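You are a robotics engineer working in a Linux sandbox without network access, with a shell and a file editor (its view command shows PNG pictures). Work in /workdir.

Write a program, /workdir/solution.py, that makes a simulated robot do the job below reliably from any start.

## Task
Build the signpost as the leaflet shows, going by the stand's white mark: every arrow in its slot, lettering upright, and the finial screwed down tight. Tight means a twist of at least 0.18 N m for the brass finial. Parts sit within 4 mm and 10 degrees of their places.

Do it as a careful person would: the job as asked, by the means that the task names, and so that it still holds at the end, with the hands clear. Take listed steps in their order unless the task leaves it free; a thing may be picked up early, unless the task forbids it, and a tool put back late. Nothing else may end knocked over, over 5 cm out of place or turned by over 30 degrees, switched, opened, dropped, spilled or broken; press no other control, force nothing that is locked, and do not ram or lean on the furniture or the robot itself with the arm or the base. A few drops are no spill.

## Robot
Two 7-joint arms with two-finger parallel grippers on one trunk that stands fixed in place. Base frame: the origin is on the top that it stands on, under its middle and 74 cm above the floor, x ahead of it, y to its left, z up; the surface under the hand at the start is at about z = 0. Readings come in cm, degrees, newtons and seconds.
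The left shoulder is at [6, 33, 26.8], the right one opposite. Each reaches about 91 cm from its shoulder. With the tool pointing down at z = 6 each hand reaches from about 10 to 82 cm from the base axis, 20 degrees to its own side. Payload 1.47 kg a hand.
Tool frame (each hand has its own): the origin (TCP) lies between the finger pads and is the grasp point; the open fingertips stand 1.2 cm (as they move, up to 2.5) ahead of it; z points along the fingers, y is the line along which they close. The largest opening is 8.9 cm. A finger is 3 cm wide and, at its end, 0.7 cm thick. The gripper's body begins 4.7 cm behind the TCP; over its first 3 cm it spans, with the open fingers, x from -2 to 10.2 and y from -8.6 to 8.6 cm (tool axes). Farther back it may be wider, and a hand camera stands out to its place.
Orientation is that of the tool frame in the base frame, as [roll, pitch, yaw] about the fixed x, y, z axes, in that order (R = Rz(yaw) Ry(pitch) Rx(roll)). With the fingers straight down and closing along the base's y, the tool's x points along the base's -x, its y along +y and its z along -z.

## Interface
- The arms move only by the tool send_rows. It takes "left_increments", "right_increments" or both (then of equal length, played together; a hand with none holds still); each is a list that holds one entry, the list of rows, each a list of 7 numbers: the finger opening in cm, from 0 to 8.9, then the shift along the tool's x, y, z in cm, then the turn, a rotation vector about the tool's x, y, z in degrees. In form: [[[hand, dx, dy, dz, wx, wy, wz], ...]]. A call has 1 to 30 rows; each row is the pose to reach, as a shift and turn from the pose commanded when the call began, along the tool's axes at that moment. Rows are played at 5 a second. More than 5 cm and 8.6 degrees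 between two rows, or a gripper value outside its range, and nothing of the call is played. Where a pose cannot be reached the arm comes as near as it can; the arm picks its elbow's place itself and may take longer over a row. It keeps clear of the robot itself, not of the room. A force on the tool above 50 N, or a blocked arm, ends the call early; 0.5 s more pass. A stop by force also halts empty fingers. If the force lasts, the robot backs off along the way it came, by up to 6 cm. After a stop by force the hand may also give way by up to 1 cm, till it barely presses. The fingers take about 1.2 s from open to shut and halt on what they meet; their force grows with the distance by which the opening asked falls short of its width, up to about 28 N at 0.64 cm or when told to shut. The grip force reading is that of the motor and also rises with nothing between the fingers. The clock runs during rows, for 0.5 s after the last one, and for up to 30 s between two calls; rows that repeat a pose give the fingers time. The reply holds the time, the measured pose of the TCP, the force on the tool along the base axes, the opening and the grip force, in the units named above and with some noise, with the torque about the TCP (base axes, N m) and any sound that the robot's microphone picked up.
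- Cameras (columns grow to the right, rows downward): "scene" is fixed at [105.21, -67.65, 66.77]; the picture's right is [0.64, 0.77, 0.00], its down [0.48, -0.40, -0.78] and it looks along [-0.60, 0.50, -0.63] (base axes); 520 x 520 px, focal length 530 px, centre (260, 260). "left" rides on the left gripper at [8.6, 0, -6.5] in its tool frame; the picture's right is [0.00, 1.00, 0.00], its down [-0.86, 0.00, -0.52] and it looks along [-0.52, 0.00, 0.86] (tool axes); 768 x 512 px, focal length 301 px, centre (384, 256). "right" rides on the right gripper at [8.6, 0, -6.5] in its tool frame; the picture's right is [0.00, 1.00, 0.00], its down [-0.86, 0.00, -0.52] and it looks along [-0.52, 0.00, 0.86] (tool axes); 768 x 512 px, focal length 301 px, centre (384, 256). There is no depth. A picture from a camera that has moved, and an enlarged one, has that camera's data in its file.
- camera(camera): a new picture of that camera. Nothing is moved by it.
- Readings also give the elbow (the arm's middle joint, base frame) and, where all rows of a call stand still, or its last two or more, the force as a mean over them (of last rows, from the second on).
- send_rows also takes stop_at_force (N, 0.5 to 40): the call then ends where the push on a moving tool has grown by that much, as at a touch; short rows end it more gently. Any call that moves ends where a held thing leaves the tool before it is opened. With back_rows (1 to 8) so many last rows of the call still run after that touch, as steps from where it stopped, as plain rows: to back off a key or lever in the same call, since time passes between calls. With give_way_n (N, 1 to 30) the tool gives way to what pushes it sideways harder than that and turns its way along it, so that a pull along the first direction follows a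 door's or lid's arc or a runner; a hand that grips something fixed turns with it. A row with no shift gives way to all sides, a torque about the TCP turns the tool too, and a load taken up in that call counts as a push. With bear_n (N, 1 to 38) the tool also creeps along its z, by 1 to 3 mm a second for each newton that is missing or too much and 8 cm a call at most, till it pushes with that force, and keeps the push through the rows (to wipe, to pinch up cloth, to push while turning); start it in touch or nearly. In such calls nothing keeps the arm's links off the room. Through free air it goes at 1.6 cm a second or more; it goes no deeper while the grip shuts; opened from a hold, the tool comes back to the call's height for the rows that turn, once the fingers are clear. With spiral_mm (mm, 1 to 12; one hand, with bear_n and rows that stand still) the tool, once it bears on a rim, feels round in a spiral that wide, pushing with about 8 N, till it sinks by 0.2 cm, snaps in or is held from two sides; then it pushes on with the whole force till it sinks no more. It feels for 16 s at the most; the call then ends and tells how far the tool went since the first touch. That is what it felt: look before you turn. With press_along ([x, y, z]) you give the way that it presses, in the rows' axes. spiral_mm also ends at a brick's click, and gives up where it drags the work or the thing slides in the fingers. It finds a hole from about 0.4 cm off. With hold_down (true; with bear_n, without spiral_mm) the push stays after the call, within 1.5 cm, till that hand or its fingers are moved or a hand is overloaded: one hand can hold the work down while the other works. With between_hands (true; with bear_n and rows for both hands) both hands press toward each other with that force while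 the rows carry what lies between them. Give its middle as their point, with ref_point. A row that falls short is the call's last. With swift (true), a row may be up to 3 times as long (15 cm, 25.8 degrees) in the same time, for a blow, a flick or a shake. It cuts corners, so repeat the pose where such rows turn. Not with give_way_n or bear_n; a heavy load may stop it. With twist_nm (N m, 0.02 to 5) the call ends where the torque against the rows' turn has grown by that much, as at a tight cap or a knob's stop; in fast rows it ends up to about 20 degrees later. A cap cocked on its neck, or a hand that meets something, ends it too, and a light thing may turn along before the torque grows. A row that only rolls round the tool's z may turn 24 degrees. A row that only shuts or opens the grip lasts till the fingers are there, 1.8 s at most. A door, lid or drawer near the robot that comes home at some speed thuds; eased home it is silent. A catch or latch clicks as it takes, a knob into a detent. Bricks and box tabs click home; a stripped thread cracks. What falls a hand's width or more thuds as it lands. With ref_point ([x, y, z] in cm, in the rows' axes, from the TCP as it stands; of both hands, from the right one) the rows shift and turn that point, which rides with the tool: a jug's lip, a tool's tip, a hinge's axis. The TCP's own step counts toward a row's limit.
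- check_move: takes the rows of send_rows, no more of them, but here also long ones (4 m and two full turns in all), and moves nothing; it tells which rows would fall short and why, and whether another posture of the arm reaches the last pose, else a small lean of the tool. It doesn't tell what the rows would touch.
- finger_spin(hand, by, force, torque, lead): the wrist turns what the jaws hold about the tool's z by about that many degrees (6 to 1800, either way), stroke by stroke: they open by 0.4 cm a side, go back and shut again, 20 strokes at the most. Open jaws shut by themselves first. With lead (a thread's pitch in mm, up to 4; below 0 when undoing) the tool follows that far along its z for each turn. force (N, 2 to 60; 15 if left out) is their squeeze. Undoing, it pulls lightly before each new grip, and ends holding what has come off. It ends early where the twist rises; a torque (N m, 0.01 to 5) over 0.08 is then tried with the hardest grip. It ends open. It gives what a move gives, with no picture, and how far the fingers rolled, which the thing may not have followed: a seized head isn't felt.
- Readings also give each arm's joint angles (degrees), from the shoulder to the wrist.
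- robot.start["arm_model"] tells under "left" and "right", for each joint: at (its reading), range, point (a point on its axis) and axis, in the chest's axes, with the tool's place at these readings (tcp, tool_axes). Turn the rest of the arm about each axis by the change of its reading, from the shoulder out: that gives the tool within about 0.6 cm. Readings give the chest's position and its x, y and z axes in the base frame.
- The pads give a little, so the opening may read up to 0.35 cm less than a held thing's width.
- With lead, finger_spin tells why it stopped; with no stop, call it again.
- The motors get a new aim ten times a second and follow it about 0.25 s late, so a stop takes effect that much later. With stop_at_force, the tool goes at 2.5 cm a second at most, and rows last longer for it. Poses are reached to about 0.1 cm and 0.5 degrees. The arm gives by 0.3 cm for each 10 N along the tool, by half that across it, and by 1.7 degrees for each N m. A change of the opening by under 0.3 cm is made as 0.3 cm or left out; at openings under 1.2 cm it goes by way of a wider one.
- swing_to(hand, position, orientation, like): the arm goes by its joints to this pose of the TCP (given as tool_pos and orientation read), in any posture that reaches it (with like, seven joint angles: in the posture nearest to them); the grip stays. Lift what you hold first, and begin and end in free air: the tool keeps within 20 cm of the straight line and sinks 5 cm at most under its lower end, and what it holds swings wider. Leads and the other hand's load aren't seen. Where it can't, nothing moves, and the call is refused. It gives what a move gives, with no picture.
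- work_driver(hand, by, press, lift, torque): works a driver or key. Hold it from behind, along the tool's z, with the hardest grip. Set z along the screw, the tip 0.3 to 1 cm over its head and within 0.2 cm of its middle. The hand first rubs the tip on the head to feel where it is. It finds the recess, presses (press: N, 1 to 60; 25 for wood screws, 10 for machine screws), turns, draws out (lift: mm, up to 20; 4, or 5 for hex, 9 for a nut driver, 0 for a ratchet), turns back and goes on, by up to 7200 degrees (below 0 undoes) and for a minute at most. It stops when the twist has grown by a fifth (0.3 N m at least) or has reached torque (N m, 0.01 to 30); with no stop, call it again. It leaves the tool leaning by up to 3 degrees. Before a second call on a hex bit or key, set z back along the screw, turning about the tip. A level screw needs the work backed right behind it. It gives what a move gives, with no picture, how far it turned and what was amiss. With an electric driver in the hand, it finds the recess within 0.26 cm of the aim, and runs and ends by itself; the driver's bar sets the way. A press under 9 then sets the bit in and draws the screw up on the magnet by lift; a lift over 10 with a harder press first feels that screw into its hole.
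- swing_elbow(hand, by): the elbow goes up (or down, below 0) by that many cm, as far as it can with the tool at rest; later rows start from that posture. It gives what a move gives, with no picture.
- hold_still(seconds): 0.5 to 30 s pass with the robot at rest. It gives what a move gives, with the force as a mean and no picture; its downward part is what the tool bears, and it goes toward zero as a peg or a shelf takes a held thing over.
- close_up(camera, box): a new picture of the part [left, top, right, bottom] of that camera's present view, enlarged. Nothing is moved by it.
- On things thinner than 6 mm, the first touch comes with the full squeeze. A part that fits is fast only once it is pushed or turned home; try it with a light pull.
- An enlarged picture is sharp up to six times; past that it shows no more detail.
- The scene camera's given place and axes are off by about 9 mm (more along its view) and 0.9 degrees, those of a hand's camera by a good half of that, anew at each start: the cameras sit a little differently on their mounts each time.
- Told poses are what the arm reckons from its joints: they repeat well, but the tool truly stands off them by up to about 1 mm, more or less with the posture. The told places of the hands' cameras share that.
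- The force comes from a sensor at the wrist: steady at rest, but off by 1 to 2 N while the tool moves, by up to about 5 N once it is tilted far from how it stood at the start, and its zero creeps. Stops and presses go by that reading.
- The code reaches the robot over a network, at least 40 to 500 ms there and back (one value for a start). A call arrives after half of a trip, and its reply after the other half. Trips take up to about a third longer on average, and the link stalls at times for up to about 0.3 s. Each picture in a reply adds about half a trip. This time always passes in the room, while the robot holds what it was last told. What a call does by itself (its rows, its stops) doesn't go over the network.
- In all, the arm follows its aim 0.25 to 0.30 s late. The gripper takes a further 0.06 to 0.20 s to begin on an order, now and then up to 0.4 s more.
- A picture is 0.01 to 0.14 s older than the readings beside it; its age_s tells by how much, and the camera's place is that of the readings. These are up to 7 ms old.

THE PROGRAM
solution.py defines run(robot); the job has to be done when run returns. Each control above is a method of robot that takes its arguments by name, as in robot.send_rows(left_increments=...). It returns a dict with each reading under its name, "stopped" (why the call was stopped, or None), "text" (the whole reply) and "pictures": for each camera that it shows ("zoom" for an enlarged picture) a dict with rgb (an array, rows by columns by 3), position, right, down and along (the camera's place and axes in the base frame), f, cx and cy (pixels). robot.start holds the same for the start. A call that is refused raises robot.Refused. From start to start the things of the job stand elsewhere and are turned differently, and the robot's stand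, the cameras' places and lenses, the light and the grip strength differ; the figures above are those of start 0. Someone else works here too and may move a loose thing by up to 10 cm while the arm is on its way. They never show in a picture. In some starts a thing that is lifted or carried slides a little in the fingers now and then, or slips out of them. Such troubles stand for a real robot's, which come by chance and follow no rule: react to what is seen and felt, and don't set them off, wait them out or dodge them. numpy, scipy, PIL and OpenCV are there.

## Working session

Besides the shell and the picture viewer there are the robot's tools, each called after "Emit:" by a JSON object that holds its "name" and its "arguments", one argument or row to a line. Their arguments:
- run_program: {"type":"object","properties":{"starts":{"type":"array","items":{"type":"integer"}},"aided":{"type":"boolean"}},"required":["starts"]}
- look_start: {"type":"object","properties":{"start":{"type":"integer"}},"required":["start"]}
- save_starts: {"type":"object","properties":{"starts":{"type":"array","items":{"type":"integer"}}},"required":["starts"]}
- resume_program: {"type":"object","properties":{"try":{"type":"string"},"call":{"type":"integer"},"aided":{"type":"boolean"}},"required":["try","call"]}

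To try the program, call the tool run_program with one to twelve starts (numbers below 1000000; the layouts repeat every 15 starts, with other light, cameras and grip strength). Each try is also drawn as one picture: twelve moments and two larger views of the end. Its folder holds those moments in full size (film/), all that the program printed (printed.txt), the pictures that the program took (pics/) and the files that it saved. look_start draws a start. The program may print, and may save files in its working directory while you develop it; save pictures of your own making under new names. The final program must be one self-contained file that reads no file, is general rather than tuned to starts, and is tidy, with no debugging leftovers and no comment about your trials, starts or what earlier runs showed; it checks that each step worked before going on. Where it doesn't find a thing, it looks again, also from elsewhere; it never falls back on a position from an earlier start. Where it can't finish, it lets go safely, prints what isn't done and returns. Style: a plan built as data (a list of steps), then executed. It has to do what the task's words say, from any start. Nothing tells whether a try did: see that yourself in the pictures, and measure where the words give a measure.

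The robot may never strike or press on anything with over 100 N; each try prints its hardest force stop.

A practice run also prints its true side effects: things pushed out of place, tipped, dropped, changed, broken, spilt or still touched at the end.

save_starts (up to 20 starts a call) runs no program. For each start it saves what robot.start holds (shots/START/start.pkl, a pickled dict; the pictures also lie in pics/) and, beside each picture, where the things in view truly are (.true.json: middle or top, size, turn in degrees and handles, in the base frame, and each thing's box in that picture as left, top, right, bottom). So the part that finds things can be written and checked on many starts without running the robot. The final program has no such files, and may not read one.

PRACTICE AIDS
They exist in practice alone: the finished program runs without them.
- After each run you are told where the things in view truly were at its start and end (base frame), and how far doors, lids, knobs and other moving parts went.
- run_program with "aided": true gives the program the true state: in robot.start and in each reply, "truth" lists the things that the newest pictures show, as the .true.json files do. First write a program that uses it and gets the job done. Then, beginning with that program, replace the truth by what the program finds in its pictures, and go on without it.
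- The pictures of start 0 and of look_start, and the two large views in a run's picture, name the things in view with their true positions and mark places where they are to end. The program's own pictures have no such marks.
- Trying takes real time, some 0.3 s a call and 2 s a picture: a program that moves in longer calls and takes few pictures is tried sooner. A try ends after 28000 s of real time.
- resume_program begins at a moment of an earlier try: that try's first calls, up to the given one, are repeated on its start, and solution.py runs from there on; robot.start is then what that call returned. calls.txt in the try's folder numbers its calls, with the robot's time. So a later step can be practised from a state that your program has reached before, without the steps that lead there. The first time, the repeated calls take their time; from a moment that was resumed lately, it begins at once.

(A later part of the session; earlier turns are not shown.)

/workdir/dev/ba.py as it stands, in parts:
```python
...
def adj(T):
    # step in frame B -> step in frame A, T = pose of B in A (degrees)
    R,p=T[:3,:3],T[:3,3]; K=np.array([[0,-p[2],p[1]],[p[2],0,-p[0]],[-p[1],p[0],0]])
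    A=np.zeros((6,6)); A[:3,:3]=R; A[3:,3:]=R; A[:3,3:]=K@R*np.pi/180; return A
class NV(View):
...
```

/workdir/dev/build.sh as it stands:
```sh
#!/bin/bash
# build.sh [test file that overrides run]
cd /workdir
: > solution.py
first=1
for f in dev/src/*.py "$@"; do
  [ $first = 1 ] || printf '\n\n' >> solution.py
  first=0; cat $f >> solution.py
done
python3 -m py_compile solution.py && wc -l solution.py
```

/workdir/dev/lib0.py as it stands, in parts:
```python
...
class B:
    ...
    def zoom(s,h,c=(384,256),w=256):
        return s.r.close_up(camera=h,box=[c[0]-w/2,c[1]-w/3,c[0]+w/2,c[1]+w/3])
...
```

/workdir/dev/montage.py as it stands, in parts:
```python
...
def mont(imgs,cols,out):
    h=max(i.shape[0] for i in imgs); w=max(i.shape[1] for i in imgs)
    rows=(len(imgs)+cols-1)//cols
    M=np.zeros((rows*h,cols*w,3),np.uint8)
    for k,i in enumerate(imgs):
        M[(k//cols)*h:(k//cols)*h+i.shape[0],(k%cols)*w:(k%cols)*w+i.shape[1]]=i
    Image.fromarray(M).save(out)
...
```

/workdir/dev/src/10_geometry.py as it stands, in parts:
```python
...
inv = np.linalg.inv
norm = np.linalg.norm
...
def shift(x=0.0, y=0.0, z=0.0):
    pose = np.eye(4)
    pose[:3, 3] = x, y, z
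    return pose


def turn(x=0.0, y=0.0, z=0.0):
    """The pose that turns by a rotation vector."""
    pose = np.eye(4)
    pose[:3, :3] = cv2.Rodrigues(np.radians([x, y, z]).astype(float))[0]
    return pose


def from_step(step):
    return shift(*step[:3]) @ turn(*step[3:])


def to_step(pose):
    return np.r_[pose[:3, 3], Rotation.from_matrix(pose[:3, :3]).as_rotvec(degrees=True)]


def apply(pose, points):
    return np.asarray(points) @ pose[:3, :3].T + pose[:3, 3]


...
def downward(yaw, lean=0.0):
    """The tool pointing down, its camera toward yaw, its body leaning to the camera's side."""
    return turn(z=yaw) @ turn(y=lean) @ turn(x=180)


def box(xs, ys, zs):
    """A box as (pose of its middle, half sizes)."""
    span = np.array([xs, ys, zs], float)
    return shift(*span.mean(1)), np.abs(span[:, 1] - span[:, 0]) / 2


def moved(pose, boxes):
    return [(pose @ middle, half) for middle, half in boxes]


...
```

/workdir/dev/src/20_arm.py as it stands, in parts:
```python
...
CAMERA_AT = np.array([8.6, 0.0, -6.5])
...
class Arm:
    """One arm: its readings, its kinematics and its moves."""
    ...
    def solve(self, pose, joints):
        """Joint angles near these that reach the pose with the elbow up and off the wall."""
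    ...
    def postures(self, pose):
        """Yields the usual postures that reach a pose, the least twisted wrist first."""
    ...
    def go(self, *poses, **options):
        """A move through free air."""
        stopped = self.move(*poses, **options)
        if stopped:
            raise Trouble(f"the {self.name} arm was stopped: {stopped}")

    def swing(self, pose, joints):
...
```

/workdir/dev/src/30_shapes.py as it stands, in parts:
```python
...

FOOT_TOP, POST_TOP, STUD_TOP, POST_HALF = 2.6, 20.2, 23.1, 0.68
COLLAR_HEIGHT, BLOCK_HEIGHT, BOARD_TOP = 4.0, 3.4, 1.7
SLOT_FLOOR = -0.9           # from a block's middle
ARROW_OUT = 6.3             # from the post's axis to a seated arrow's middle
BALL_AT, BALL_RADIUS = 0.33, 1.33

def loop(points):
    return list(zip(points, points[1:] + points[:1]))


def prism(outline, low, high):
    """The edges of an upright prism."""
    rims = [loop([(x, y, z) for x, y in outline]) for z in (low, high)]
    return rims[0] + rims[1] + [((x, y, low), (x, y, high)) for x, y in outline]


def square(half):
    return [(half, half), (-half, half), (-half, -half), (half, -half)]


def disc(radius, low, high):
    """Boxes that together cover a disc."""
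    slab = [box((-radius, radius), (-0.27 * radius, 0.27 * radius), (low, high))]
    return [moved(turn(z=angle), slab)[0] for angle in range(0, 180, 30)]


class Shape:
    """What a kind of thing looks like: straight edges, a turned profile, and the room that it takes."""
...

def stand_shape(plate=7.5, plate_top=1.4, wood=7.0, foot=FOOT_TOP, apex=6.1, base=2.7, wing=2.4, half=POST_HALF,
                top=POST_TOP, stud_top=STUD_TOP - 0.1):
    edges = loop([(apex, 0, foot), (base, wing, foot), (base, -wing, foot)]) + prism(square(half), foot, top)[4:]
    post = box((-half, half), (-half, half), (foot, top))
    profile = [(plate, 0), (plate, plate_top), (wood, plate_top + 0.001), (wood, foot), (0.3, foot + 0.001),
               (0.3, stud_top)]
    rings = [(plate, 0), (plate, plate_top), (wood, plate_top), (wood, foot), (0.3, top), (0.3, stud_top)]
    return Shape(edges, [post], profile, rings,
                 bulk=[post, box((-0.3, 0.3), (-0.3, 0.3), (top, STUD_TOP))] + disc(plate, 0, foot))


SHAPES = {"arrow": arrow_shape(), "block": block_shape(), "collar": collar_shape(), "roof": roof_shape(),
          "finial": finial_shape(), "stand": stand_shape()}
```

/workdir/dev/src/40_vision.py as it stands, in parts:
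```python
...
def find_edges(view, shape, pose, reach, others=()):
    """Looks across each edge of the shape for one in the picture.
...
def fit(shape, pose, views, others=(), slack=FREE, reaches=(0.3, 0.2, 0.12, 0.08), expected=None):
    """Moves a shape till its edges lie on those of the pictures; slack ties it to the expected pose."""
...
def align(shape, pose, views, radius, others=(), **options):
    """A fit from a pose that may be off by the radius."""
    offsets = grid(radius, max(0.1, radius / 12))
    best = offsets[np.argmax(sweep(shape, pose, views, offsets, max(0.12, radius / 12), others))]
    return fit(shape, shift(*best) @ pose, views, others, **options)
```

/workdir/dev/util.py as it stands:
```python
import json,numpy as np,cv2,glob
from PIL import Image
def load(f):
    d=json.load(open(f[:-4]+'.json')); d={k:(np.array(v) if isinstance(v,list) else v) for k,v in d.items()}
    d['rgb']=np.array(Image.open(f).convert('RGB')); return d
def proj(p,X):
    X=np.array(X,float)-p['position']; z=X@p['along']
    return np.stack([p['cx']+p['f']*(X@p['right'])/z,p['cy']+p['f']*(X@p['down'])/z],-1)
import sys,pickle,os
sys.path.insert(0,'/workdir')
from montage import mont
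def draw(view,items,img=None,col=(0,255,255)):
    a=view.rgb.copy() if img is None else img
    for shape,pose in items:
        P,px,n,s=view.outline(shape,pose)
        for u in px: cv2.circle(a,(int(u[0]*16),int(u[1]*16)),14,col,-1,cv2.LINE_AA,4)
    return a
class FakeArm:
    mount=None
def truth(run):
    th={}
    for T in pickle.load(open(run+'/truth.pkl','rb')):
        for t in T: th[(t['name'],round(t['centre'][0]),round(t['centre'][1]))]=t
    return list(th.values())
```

View /workdir/dev/a.png

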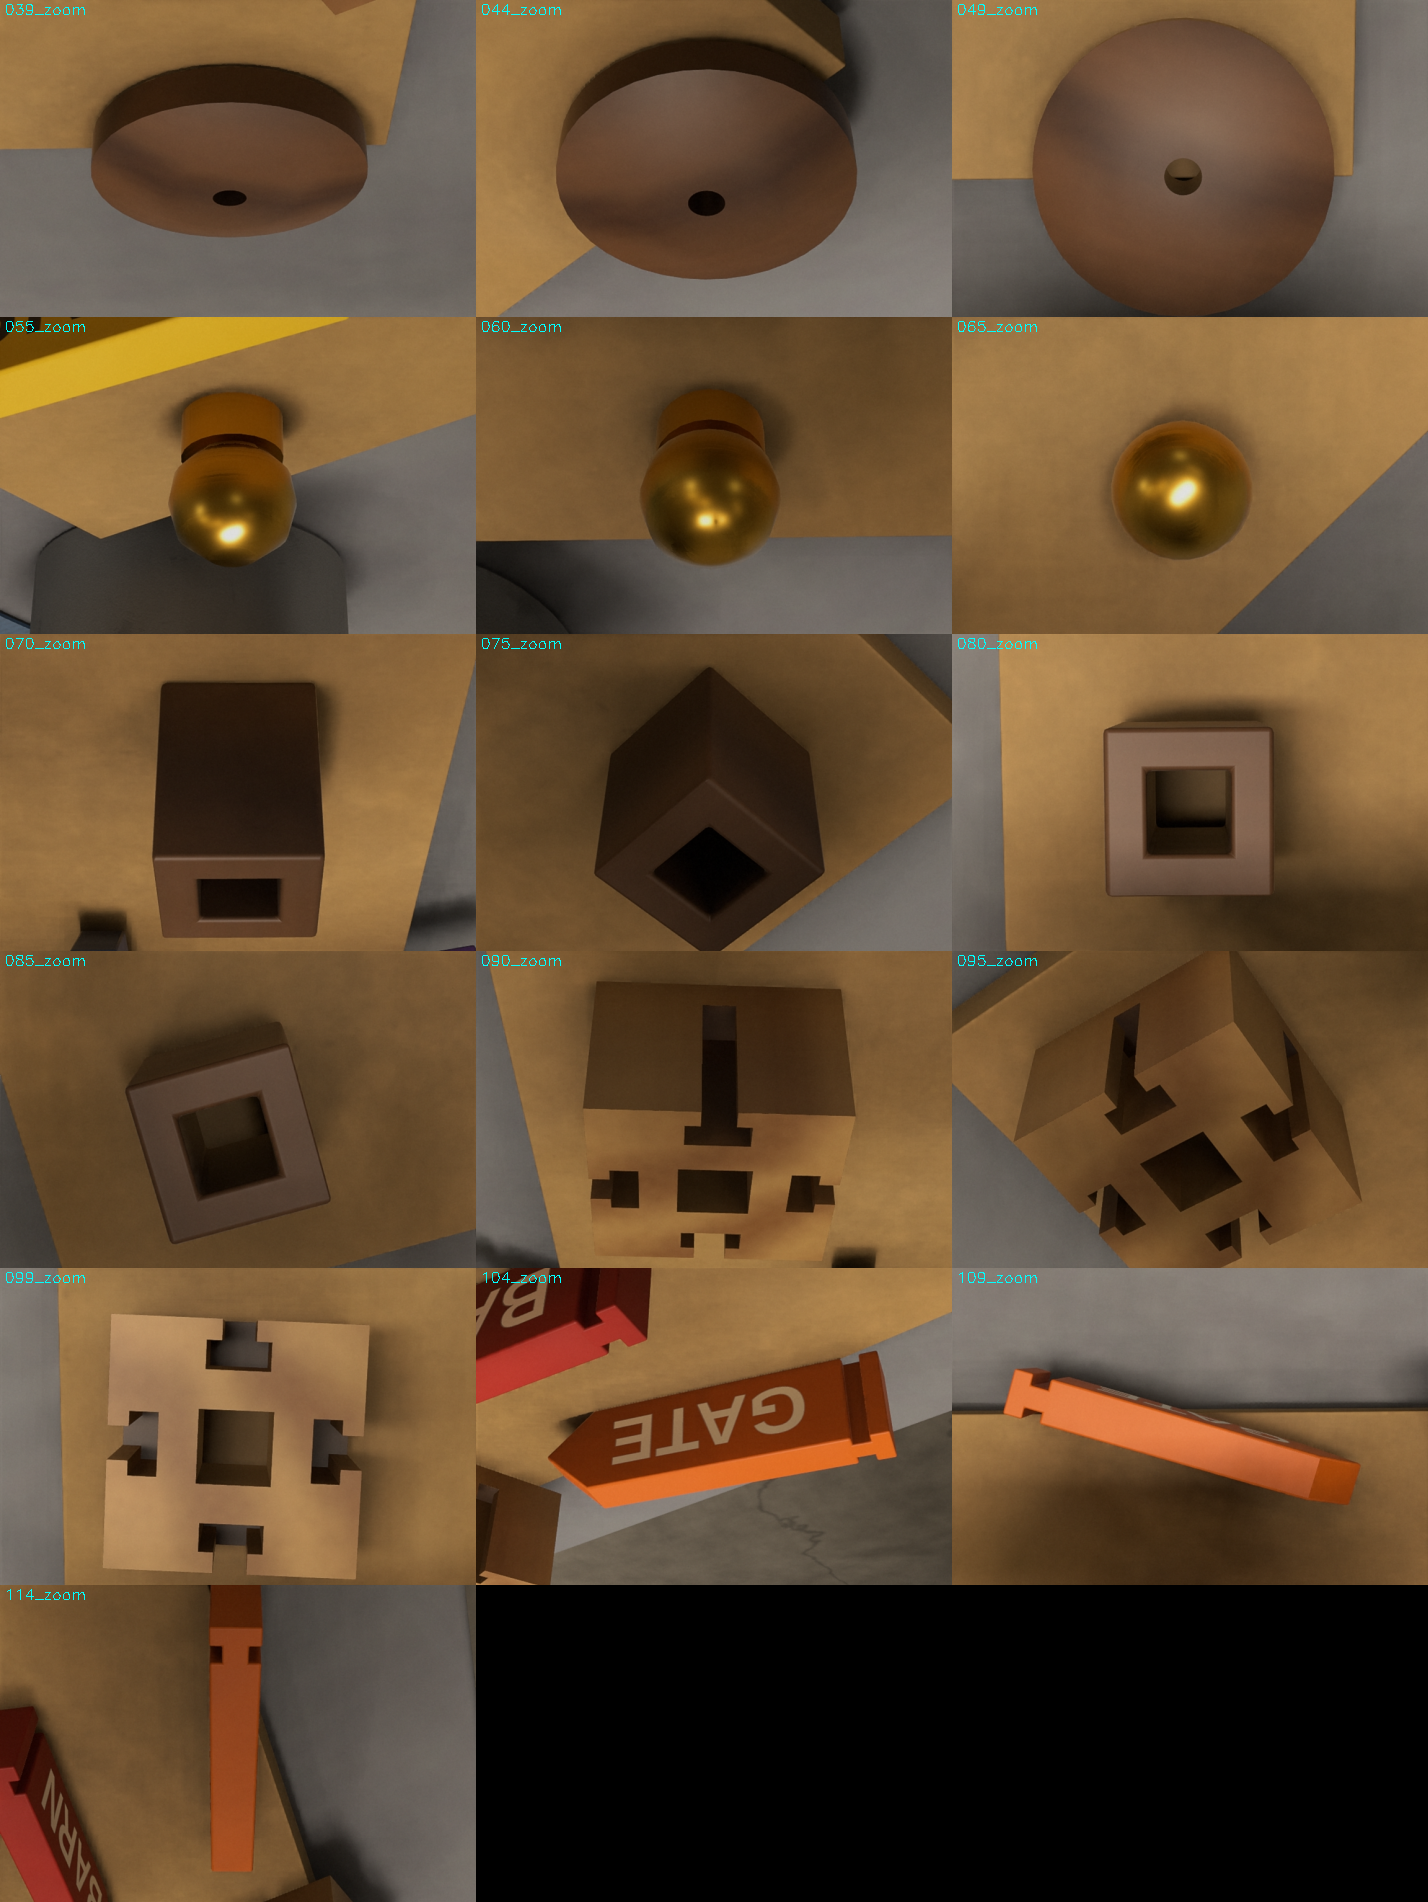

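```bash
cd /workdir && cat > dev/ba2.py <<'EOF'
"""joint bundle adjustment over several kinds"""
from ba import *
def ba2(kinds,objs,reaches,dimsig=.3,ksig=(.02,.03)):
    """kinds: name->(make,dims); objs: dict(kind,pose,views,sig,ref)"""
    names=[(k,d) for k in kinds for d in kinds[k][1]]; d0={(k,d):kinds[k][1][d] for k,d in names}; idx={}; n=len(names)
    def slot(k):
        nonlocal n
        if k not in idx: idx[k]=n; n+=6
        return slice(idx[k],idx[k]+6)
    for o in objs:
        slot(id(o))
        for v in o['views']: slot(id(v)); slot(id(v.arm))
    for reach in reaches:
        H=np.zeros((n,n)); g=np.zeros(n); sc={}
        for i,(k,d) in enumerate(names): H[i,i]+=1/dimsig**2; g[i]-=(kinds[k][1][d]-d0[k,d])/dimsig**2
        V={}; SH={k:(m(**d),[m(**{**d,j:d[j]+1e-5}) for j in d]) for k,(m,d) in kinds.items()}
        for o in objs:
            sh,shs=SH[o['kind']]; dc=[i for i,(k,d) in enumerate(names) if k==o['kind']]
            s=slot(id(o)); W=np.diag(1/np.square(o['sig'])); H[s,s]+=W; g[s]-=W@to_step(inv(o['ref'])@o['pose'])
            for v in o['views']:
                V[id(v)]=v
                J,off,cl,scale=find_edges(v,sh,o['pose'],reach)
                if len(off)==0: continue
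                P=v.outline(sh,o['pose'])[0]; D=[]
                for s2 in shs:
                    P2=v.outline(s2,o['pose'])[0]
                    D.append((((P2-P)@o['pose'][:3,:3])*J[:,:3]).sum(1)/1e-5 if P2.shape==P.shape and abs(P2-P).max()<1e-3 else 0*off)
                Jc=-J@adj(inv(o['pose'])@v.pose)
                A=np.c_[np.array(D).T.reshape(len(off),-1),J,Jc,Jc]; cols=np.r_[dc,np.arange(n)[s],np.arange(n)[slot(id(v))],np.arange(n)[slot(id(v.arm))]].astype(int)
                sp=np.hypot(.012,.6*scale); w=cl/sp**2/(1+(off/max(reach*.4,.03))**2)**2*.3
                H[np.ix_(cols,cols)]+=A.T*w@A; g[cols]+=A.T*w@off
                sc.setdefault(o['kind'],[]).append(np.mean(cl*np.exp(-.5*(off/1.4/sp)**2)))
        arms={id(v.arm):v.arm for v in V.values()}
        for v in V.values():
            s=slot(id(v)); W=np.diag(1/np.repeat(ksig,3)**2); H[s,s]+=W; g[s]-=W@to_step(v.nuis)
        for a in arms.values():
            s=slot(id(a)); W=np.eye(6)/.5**2; H[s,s]+=W; g[s]-=W@to_step(a.mount)
        x=np.linalg.solve(H,g)
        for i,(k,d) in enumerate(names): kinds[k][1][d]+=x[i]
        for o in objs: o['pose']=o['pose']@from_step(x[slot(id(o))])
        for v in V.values(): v.nuis=v.nuis@from_step(x[slot(id(v))])
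        for a in arms.values(): a.mount=a.mount@from_step(x[slot(id(a))])
        print(reach,{k:round(np.mean(v),2) for k,v in sc.items()})
    sg=np.sqrt(np.diag(inv(H)))
    for k in kinds: print(k,', '.join(f'{d}={kinds[k][1][d]:.3f}±{sg[i]:.3f}' for i,(kk,d) in enumerate(names) if kk==k))
EOF
cat > dev/e3.py <<'EOF'
from ba2 import *
def collar2(half=1.5,hole=.76,top=2.):
    edges = prism(square(half), -top, top) + prism(square(hole), -top, top)[:8]
    wall = [box((hole, half), (-half, half), (-top, top))]
    return Shape(edges, [moved(turn(z=angle), wall)[0] for angle in (0, 90, 180, 270)],spacing=.15)
def roof2(radius=2.9,rim=.2,hole=.35,top=.7):
    return Shape(profile=[(radius, -0.7), (radius, rim), (hole, top)],rings=[(radius, -0.7), (radius, rim), (hole, top)], bulk=disc(radius, -0.7, 0.5),spacing=.15)
def block2(hole=0.725, lip=2.1, back=1.5, neck=0.35, wide=0.65, floor=SLOT_FLOOR,half=2.5,top=1.7):
    slot = [(half, -neck), (lip, -neck), (lip, -wide), (back, -wide), (back, wide), (lip, wide), (lip, neck),(half, neck)]
    rim = [(half, -half)] + slot + [(half, half)]
    side = [((*a, top), (*b, top)) for a, b in zip(rim, rim[1:])]
    side += [((half, y, floor), (half, y, top)) for y in (-neck, neck)]
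    side += [((half, -neck, floor), (half, neck, floor)), ((half, -half, -top), (half, half, -top)),((half, half, -top), (half, half, top)), ((hole, -hole, top), (hole, hole, top))]
    walls = [box((hole, back), (-back, back), (-top, top)), box((wide, half), (wide, half), (-top, top)),box((lip, half), (neck, half), (-top, top)), box((lip, half), (-half, -neck), (-top, top)),box((hole, half), (-half, half), (-top, floor))]
    quarters = [turn(z=angle) for angle in (0, 90, 180, 270)]
    return Shape([apply(quarter, edge) for quarter in quarters for edge in side],[wall for quarter in quarters for wall in moved(quarter, walls)],spacing=.13)
def arrow2(head=-4.25, shoulder=-3.75, point=3.55, neck=0.3,tip=4.75,side=.6,top=1.3,hside=.6):
    end=-4.75
    half = [(point, side), (shoulder, side), (shoulder, neck), (head, neck), (head, hside), (end, hside)]
    outline = half + [(x, -y) for x, y in half[::-1]]
    edges = prism(outline, -top, top)
    edges = [edge for edge in edges if not (edge[0][0] == edge[1][0] == point and edge[0][2] != edge[1][2])]
    edges += [((point, y, z), (tip, y, 0)) for y in (-side, side) for z in (-top, top)]
    edges += [((tip, -side, 0), (tip, side, 0))]
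    solids = [box((end, head), (-hside, hside), (-top, top)), box((head, shoulder), (-neck, neck), (-top, top)),box((shoulder, point), (-side, side), (-top, top)),(shift(point) @ turn(y=45), np.array([0.85, side, 0.85]))]
    return Shape(edges, solids,spacing=.13)
run='runs/009_start1'; arm=FakeArm(); arm.mount=pickle.load(open('dev/mounts.pkl','rb'))[1]
print(to_step(arm.mount).round(2))
V=lambda *n:[NV(load(f'{run}/pics/{k:03d}_zoom.png'),arm) for k in n]
th=truth('runs/008_start1')
for t in th: print(t['name'],t['centre'],t['yaw'],t['size'])
def near(c): 
    t=min(th,key=lambda t:norm(np.array(t['centre'][:2])-c[:2])); return t
kinds=dict(roof=(roof2,dict(radius=2.9,rim=.2,hole=.35,top=.7)),finial=(finial_shape,dict(radius=1.1,neck=-.65,ball_at=.33,ball=1.33)),collar=(collar2,dict(half=1.49,hole=.76,top=2.)),
 block=(block2,dict(hole=0.725, lip=2.1, back=1.5, neck=0.35, wide=0.65, floor=-.9,half=2.5,top=1.7)),arrow=(arrow2,dict(head=-4.25, shoulder=-3.75, point=3.55, neck=0.3,tip=4.75,side=.6,top=1.3,hside=.6)))
objs=[]
for k,c,vs in (('roof',[19.4,-9.8,2.4],V(39,44,49)),('finial',[12.7,.7,3.35],V(55,60,65)),('collar',[62.2,-21.2,3.7],V(70,75,80,85)),('block',[49.5,-33.9,3.4],V(90,95,99)),('arrow',[31.2,15.4,3],V(104,109,114))):
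    t=near(np.array(c)); P=shift(*c)@turn(z=t['yaw'])
    r=align(kinds[k][0](),P,vs,.8,slack=(1,1,.3,.3,.3,5)); print(k,r.score,to_step(inv(P)@r.pose).round(2))
    objs.append(dict(kind=k,pose=r.pose,ref=P,views=vs,sig=(.3,.3,.3,.05,.05,3)))
ba2(kinds,objs,[.2,.2,.15,.12,.1,.08,.06,.06,.05,.05])
print(to_step(arm.mount).round(2))
for o in objs: print(o['kind'],to_step(inv(o['ref'])@o['pose']).round(2),o['pose'][2,3].round(2))
mont([cv2.resize(draw(v,[(kinds[o['kind']][0](**kinds[o['kind']][1]),o['pose'])])[:,80:690],None,fx=.75,fy=.75,interpolation=cv2.INTER_AREA) for o in objs for v in o['views'][:3]][::1][:15],3,'dev/a.png')
EOF
dev/build.sh; cd /workdir; python3 dev/e3.py
```

```text
617 solution.py
[ 0.18 -0.23  0.25  0.13 -0.3   0.43]
signpost stand [46.3, -11.4, 11.6] 16.0 [15.0, 15.0, 23.1]
post collar [62.2, -21.2, 3.7] 135.0 [3.0, 3.0, 4.0]
slotted block [55.9, -27.6, 3.4] 139.0 [5.0, 5.0, 3.4]
slotted block [38.3, 7.9, 3.4] -118.0 [5.0, 5.0, 3.4]
slotted block [49.5, -33.9, 3.4] 132.0 [5.0, 5.0, 3.4]
slotted block [29.7, -2.7, 3.4] -103.0 [5.0, 5.0, 3.4]
arrow sign [28.4, 9.1, 3.0] -52.0 [9.5, 1.2, 2.6]
arrow sign [68.1, -32.3, 3.0] 135.0 [9.5, 1.2, 2.6]
arrow sign [18.4, 3.5, 3.0] 126.0 [9.5, 1.2, 2.6]
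arrow sign [60.7, -39.6, 3.0] 135.0 [9.5, 1.2, 2.6]
arrow sign [31.2, 15.4, 3.0] -61.0 [9.5, 1.2, 2.6]
arrow sign [72.4, -27.1, 3.0] -114.0 [9.5, 1.2, 2.6]
arrow sign [55.6, -45.1, 3.0] 10.0 [9.5, 1.2, 2.6]
arrow sign [23.9, 7.1, 3.0] 126.0 [9.5, 1.2, 2.6]
arrow sign [66.4, -36.4, 3.0] -44.0 [9.5, 1.2, 2.6]
brass finial [12.7, 0.7, 3.4] 135.0 [2.7, 2.7, 3.3]
post roof [19.4, -9.8, 2.4] -64.0 [5.8, 5.8, 1.4]
roof 0.7835514435829373 [-0.06  0.03  0.07 -0.05  0.04  0.  ]
finial 0.7114621556604251 [-0.01 -0.06  0.1  -0.15 -0.02 -0.  ]
collar 0.6509032346574007 [-0.03 -0.07  0.05  0.2   0.02  0.02]
block 0.7975553693093731 [-0.05 -0.03  0.05 -0.04  0.01  0.08]
arrow 0.7060867700562212 [-0.03 -0.02  0.02 -0.13  0.01 -0.49]
0.2 {'roof': np.float64(0.71), 'finial': np.float64(0.61), 'collar': np.float64(0.57), 'block': np.float64(0.74), 'arrow': np.float64(0.64)}
0.2 {'roof': np.float64(0.82), 'finial': np.float64(0.72), 'collar': np.float64(0.65), 'block': np.float64(0.91), 'arrow': np.float64(0.79)}
0.15 {'roof': np.float64(0.82), 'finial': np.float64(0.75), 'collar': np.float64(0.68), 'block': np.float64(0.92), 'arrow': np.float64(0.82)}
0.12 {'roof': np.float64(0.82), 'finial': np.float64(0.72), 'collar': np.float64(0.68), 'block': np.float64(0.9), 'arrow': np.float64(0.85)}
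0.1 {'roof': np.float64(0.83), 'finial': np.float64(0.73), 'collar': np.float64(0.72), 'block': np.float64(0.91), 'arrow': np.float64(0.86)}
0.08 {'roof': np.float64(0.85), 'finial': np.float64(0.74), 'collar': np.float64(0.78), 'block': np.float64(0.92), 'arrow': np.float64(0.87)}
0.06 {'roof': np.float64(0.86), 'finial': np.float64(0.76), 'collar': np.float64(0.83), 'block': np.float64(0.93), 'arrow': np.float64(0.89)}
0.06 {'roof': np.float64(0.85), 'finial': np.float64(0.77), 'collar': np.float64(0.83), 'block': np.float64(0.93), 'arrow': np.float64(0.89)}
0.05 {'roof': np.float64(0.87), 'finial': np.float64(0.77), 'collar': np.float64(0.84), 'block': np.float64(0.93), 'arrow': np.float64(0.89)}
0.05 {'roof': np.float64(0.87), 'finial': np.float64(0.77), 'collar': np.float64(0.84), 'block': np.float64(0.93), 'arrow': np.float64(0.89)}
roof radius=2.916±0.025, rim=0.193±0.011, hole=0.348±0.006, top=0.700±0.015
finial radius=1.096±0.010, neck=-0.650±0.300, ball_at=0.395±0.016, ball=1.326±0.012
collar half=1.488±0.013, hole=0.757±0.007, top=1.988±0.018
block hole=0.741±0.007, lip=2.103±0.019, back=1.528±0.014, neck=0.341±0.004, wide=0.640±0.006, floor=-1.107±0.017, half=2.523±0.022, top=1.714±0.015
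arrow head=-4.259±0.007, shoulder=-3.792±0.010, point=3.450±0.072, neck=0.305±0.006, tip=4.809±0.084, side=0.598±0.006, top=1.274±0.012, hside=0.594±0.006
[ 0.22 -0.26  0.17  0.09 -0.37  0.47]
roof [-0.06  0.03  0.07 -0.02  0.   -0.  ] 2.47
finial [-0.03 -0.07  0.08  0.    0.    0.  ] 3.43
collar [-0.02 -0.08  0.06  0.02  0.01  0.  ] 3.76
block [-0.06 -0.03  0.03  0.03 -0.02 -0.05] 3.43
arrow [-0.06 -0.    0.04  0.02  0.01 -0.41] 3.04
```

View /workdir/dev/a.png

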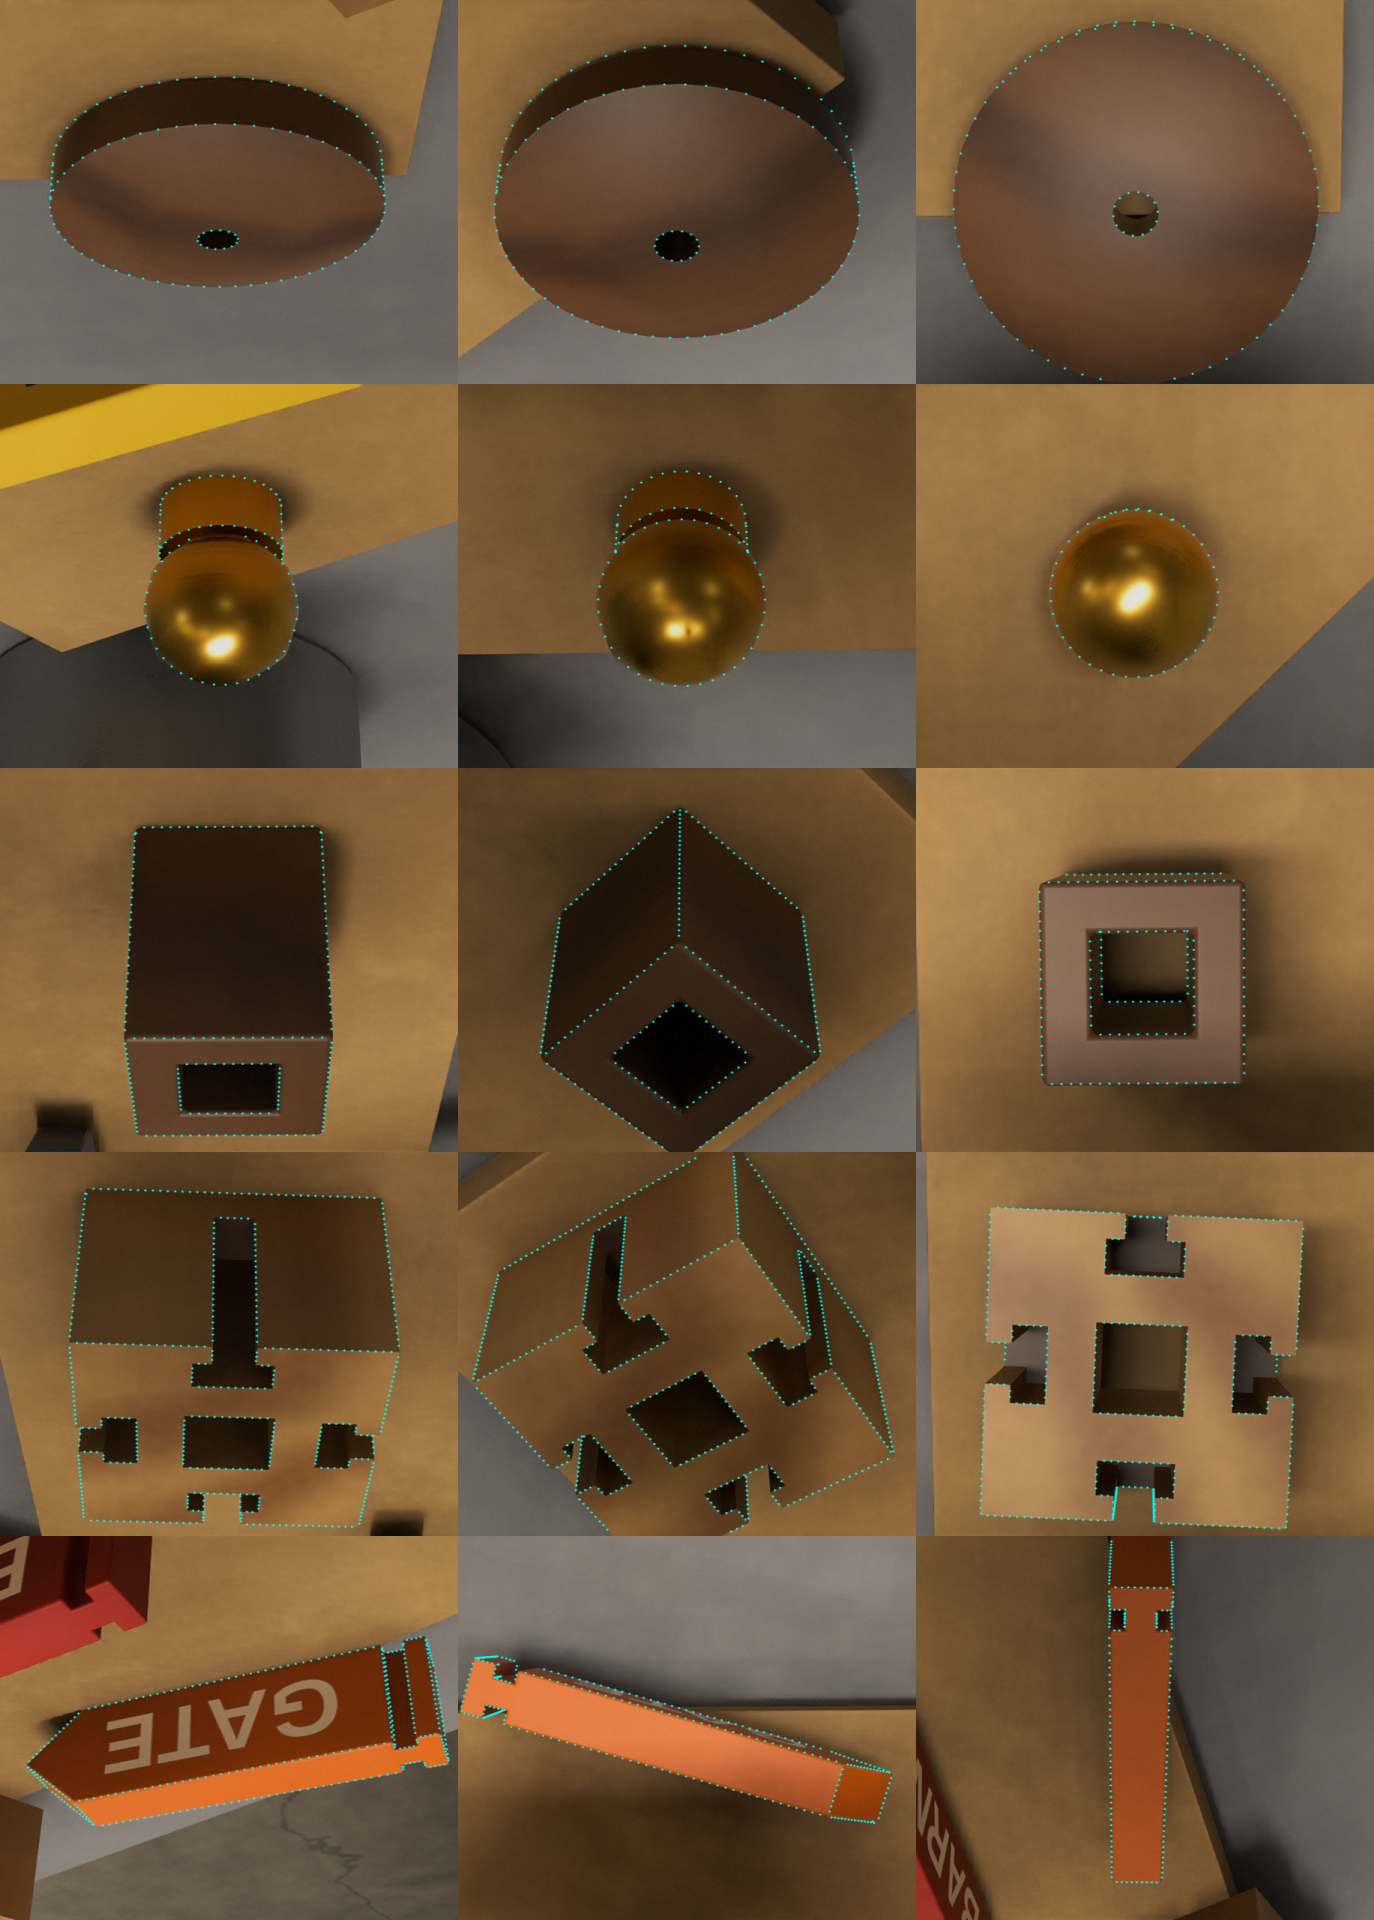

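```bash
cd /workdir && cat > dev/e4.py <<'EOF'
from ba2 import *
def stand2(plate=7.5, plate_top=1.1, wood=6.8, rim=2.6, foot=3.2,tz=3.2, apex=5.875, base=2.587, wing=2.367, half=.7,top=20.6, stud_top=23.0):
    edges = loop([(apex, 0, tz), (base, wing, tz), (base, -wing, tz)]) + prism(square(half), foot, top)
    post = box((-half, half), (-half, half), (foot, top))
    profile = [(plate, 0), (plate, plate_top), (wood, plate_top + 0.001), (wood, rim), (0.3, rim + 0.001),(0.3, stud_top)]
    rings = [(plate, 0), (plate, plate_top), (wood, plate_top), (wood, rim), (0.3, top), (0.3, stud_top)]
    return Shape(edges, [post], profile, rings,spacing=.2)
run='runs/009_start1'; arm=FakeArm(); arm.mount=from_step([ 0.22,-0.26,0.17,0.09,-0.37,0.47])
vs=[NV(load(f'{run}/pics/{k:03d}_zoom.png'),arm) for k in (8,13,29,34)]
P=shift(37.9,-16.6,0.04)@turn(z=26-90)
r=align(stand2(),P,vs,.8,slack=(1,1,.05,.05,.05,2)); print(r.score,to_step(inv(P)@r.pose).round(2))
objs=[dict(kind='stand',pose=r.pose,ref=P,views=vs,sig=(.05,.05,.03,.02,.02,1))]
M=pickle.load(open('dev/mounts.pkl','rb'))
for s in range(8):
    run=f'runs/008_start{s}'; t=[t for t in truth(run) if 'stand' in t['name']][-1]
    S=shift(*t['centre'][:2])@turn(z=t['yaw']-90); a=FakeArm(); a.mount=M[s]
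    if s==1: a=arm
    F=sorted(glob.glob(run+'/pics/*zoom.png')); F=F[1:3]+F[-5:]
    v=[NV(load(f),a) for f in F]
    r=fit(stand2(),S,v,slack=(.3,.3,.05,.05,.05,2))
    objs.append(dict(kind='stand',pose=r.pose,ref=S,views=v,sig=(.2,.2,.03,.02,.02,1)))
kinds=dict(stand=(stand2,dict(plate=7.5, plate_top=1.1, wood=6.8, rim=2.8, foot=3.2,tz=3.2, apex=5.875, base=2.587, wing=2.367, half=.7,top=20.6, stud_top=23.0)))
ba2(kinds,objs,[.4,.4,.3,.3,.2,.15,.12,.1,.08,.08])
for o in objs: print(to_step(inv(o['ref'])@o['pose']).round(2),to_step(o['views'][0].arm.mount).round(2))
sh=stand2(**kinds['stand'][1])
mont([draw(v,[(sh,objs[0]['pose'])]) for v in vs]+[draw(v,[(sh,objs[2]['pose'])]) for v in objs[2]['views'][2:4]],2,'dev/a.png')
EOF
python3 dev/e4.py
```

```text
0.6634459434246308 [ 0.   -0.02  0.24 -0.   -0.03  0.32]
0.4 {'stand': np.float64(0.62)}
0.4 {'stand': np.float64(0.75)}
0.3 {'stand': np.float64(0.81)}
0.3 {'stand': np.float64(0.82)}
0.2 {'stand': np.float64(0.84)}
0.15 {'stand': np.float64(0.85)}
0.12 {'stand': np.float64(0.86)}
0.1 {'stand': np.float64(0.86)}
0.08 {'stand': np.float64(0.86)}
0.08 {'stand': np.float64(0.86)}
stand plate=7.468±0.005, plate_top=1.042±0.017, wood=6.780±0.004, rim=2.792±0.014, foot=3.425±0.015, tz=3.457±0.014, apex=5.868±0.007, base=2.583±0.003, wing=2.365±0.005, half=0.687±0.001, top=20.811±0.018, stud_top=22.955±0.020
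[ 0.01  0.03  0.02 -0.01  0.   -0.03] [ 0.18 -0.25  0.28  0.11 -0.3   0.44]
[ 0.05  0.08  0.01 -0.   -0.06  0.21] [-0.19  0.26  0.9   0.01  0.21  0.19]
[ 0.02  0.02  0.   -0.03 -0.01  0.31] [ 0.18 -0.25  0.28  0.11 -0.3   0.44]
[-0.06  0.06  0.    0.    0.06 -0.11] [-0.16  0.27 -0.58  0.19  0.52  0.08]
[ 0.06  0.01 -0.01  0.02 -0.   -0.32] [ 0.06  0.05 -0.06 -0.1  -0.26  0.03]
[ 0.09  0.03  0.01  0.02 -0.05 -0.21] [ 0.18  0.01 -1.21 -0.23  0.56 -0.46]
[ 0.1   0.07  0.01  0.04 -0.02  0.43] [ 0.29  0.26  0.11 -0.17 -0.19  0.14]
[ 0.04 -0.04  0.01  0.01 -0.02  0.35] [-0.2   0.15  0.19  0.68 -0.45  0.15]
[ 0.01 -0.02  0.    0.02  0.04 -0.33] [-0.12  0.5   0.4   0.53 -0.48  0.3 ]
```

View /workdir/dev/a.png

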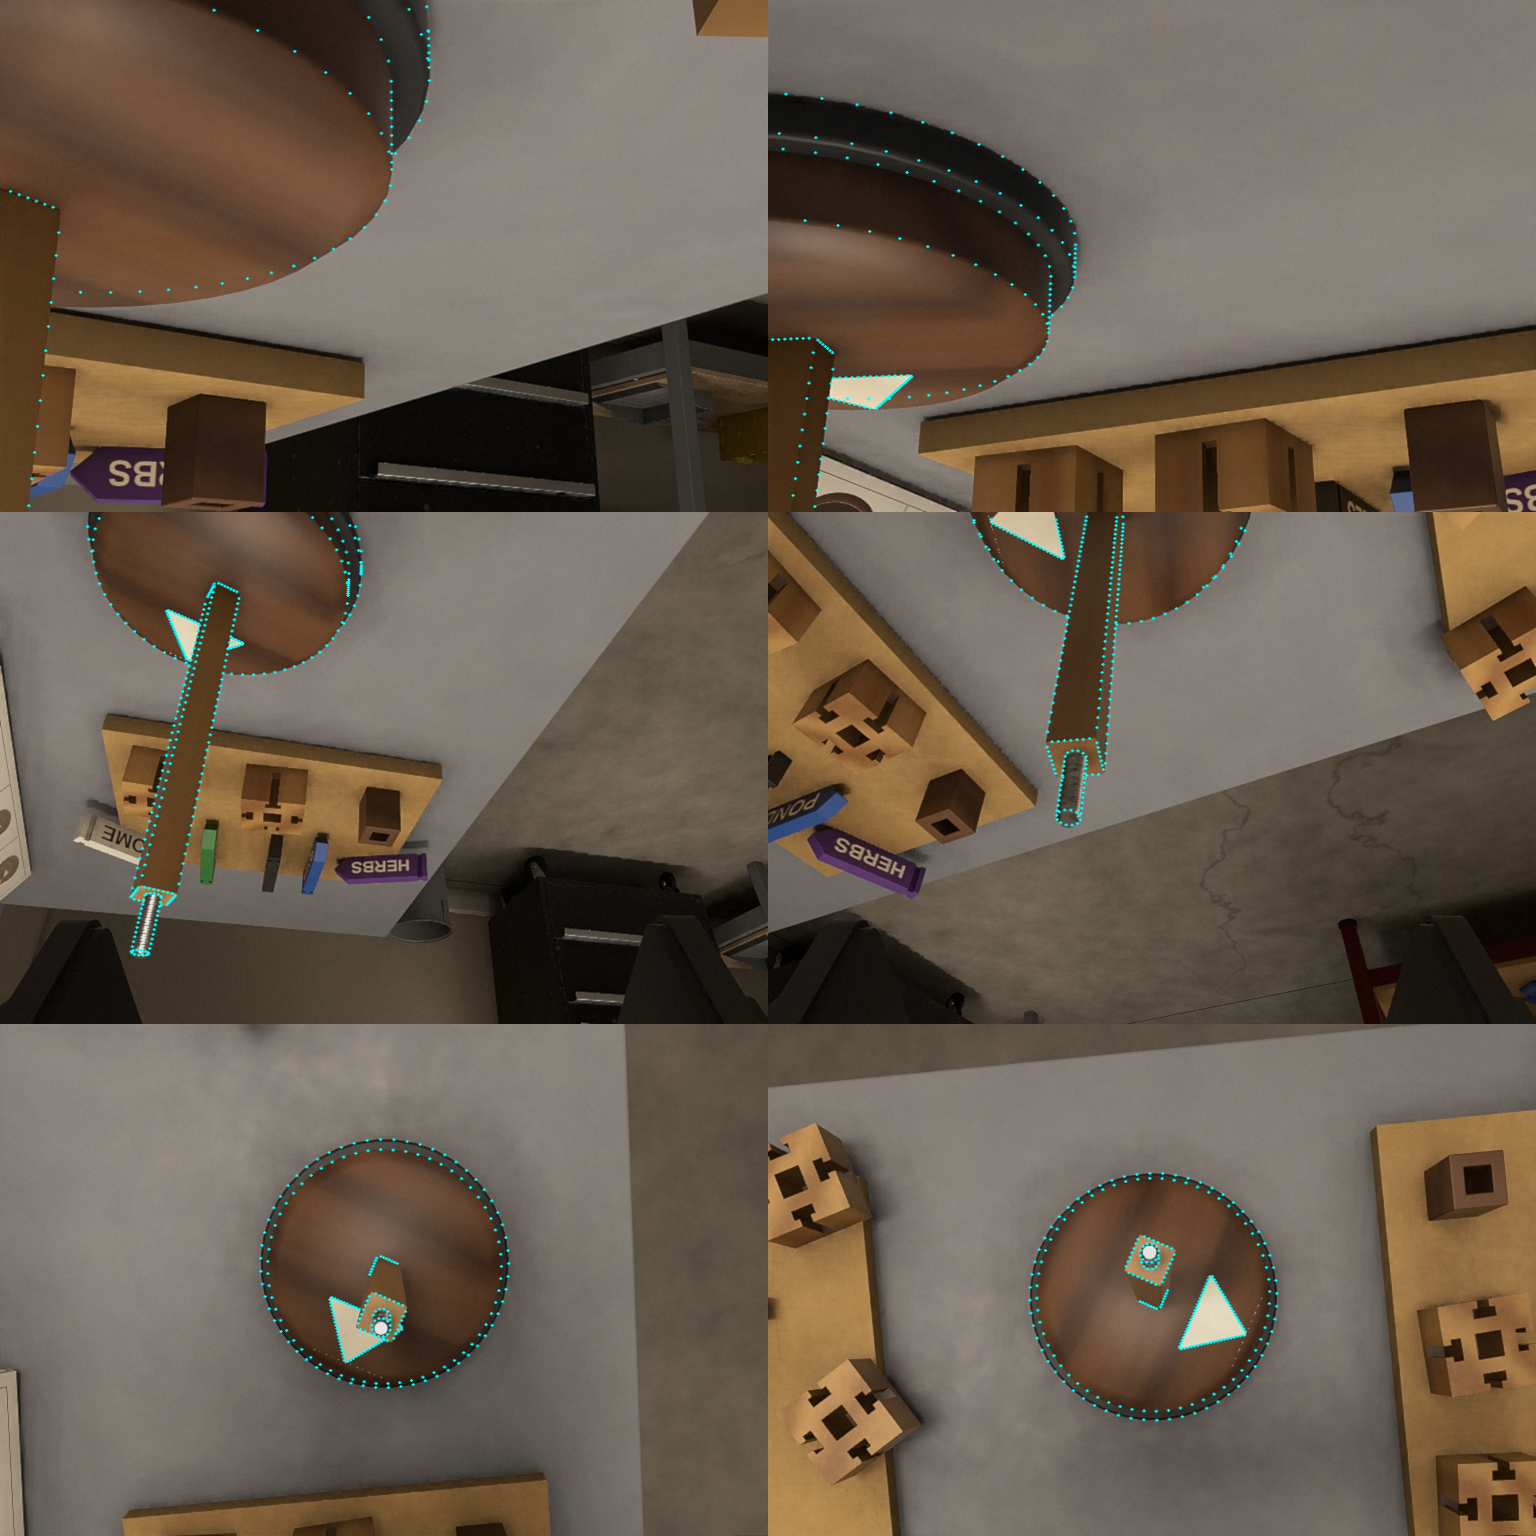

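```bash
cd /workdir && python3 - <<'EOF'
import re
p='dev/src/30_shapes.py'; s=open(p).read()
s=s.replace('FOOT_TOP, POST_TOP, STUD_TOP, POST_HALF = 2.6, 20.2, 23.1, 0.68','FOOT_TOP, POST_TOP, STUD_TOP, POST_HALF = 3.4, 20.8, 23.1, 0.687')
s=s.replace('SLOT_FLOOR = -0.9 ','SLOT_FLOOR = -1.1 ')
s=s.replace('BALL_AT, BALL_RADIUS = 0.33, 1.33','BALL_AT, BALL_RADIUS = 0.37, 1.32')
s=s.replace('head=-4.25, shoulder=-3.75, point=3.55, neck=0.3','head=-4.255, shoulder=-3.785, point=3.42, neck=0.302')
s=s.replace('hole=0.725, lip=2.1, back=1.5, neck=0.35, wide=0.65','hole=0.734, lip=2.085, back=1.515, neck=0.337, wide=0.635')
i=s.index('def stand_shape'); j=s.index('SHAPES =')
s=s[:i]+'''def stand_shape(plate=7.47, plate_top=1.03, wood=6.78, rim=2.79):
    mark = [(x, y, FOOT_TOP + 0.04) for x, y in ((5.87, 0), (2.585, 2.365), (2.585, -2.365))]
    post = box((-POST_HALF, POST_HALF), (-POST_HALF, POST_HALF), (FOOT_TOP, POST_TOP))
    profile = [(plate, 0), (plate, plate_top), (wood, plate_top + 0.001), (wood, rim), (6.0, FOOT_TOP),
               (0.3, FOOT_TOP + 0.001), (0.3, STUD_TOP - 0.14)]
    rings = [(plate, 0), (plate, plate_top), (wood, plate_top), (wood, rim), (0.3, POST_TOP), (0.3, STUD_TOP - 0.14)]
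    return Shape(loop(mark) + prism(square(POST_HALF), FOOT_TOP, POST_TOP), [post], profile, rings,
                 bulk=[post, box((-0.3, 0.3), (-0.3, 0.3), (POST_TOP, STUD_TOP))] + disc(plate, 0, FOOT_TOP))


'''+s[j:]
open(p,'w').write(s)
EOF
cat > dev/t_survey.py <<'EOF'
import pickle
def run(robot):
    rd=dict(robot.start); L,R=Arm(robot,'left',rd),Arm(robot,'right',rd)
    def sw(a,T):
        q=next(a.postures(T),None)
        if q is None: print('no ik',T[:3,3]); return False
        try: a.swing(T,q)
        except Trouble as e: print(e); return False
        if abs(a.joints-q).max()>8: print('diff',q.round(),a.joints)
        return True
    def cam(a,at,yaw,lean):
        T=downward(yaw,lean); return sw(a,shift(*(np.array(at)-apply(T,CAMERA_AT)))@T)
    for a in (L,R): a.go(shift(z=40-a.aim[2,3])@a.aim)
    sw(L,shift(28,50,40)@downward(180))
    T=[]
    for s in (8,28,48,68):
        cam(R,[(24+s)*.707,(24-s)*.707,50],45,-15)
        T.append(robot.close_up(camera='right',box=[159,15,609,315])['truth'])
    cam(R,[(22+60)*.707,(22-60)*.707,46],45,25)
    T.append(robot.close_up(camera='right',box=[159,15,609,315])['truth'])
    c=np.array([t['centre'] for t in robot.start['truth'] if 'stand' in t['name']][0]); c[2]=10
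    for yaw,lean,az in ((130,-20,0),(40,-31,0),(40,5,0),(-50,-20,0),(-130,-5,0)):
        D=downward(yaw,lean); al=downward(yaw,lean+31-5)[:3,2]
        cam(R,c-al*38,yaw,lean)
        T.append(robot.close_up(camera='right',box=[384-150,230-100,384+150,230+100])['truth'])
    pickle.dump(T,open('truth.pkl','wb'))
EOF
dev/build.sh dev/t_survey.py
```

```text
644 solution.py
```

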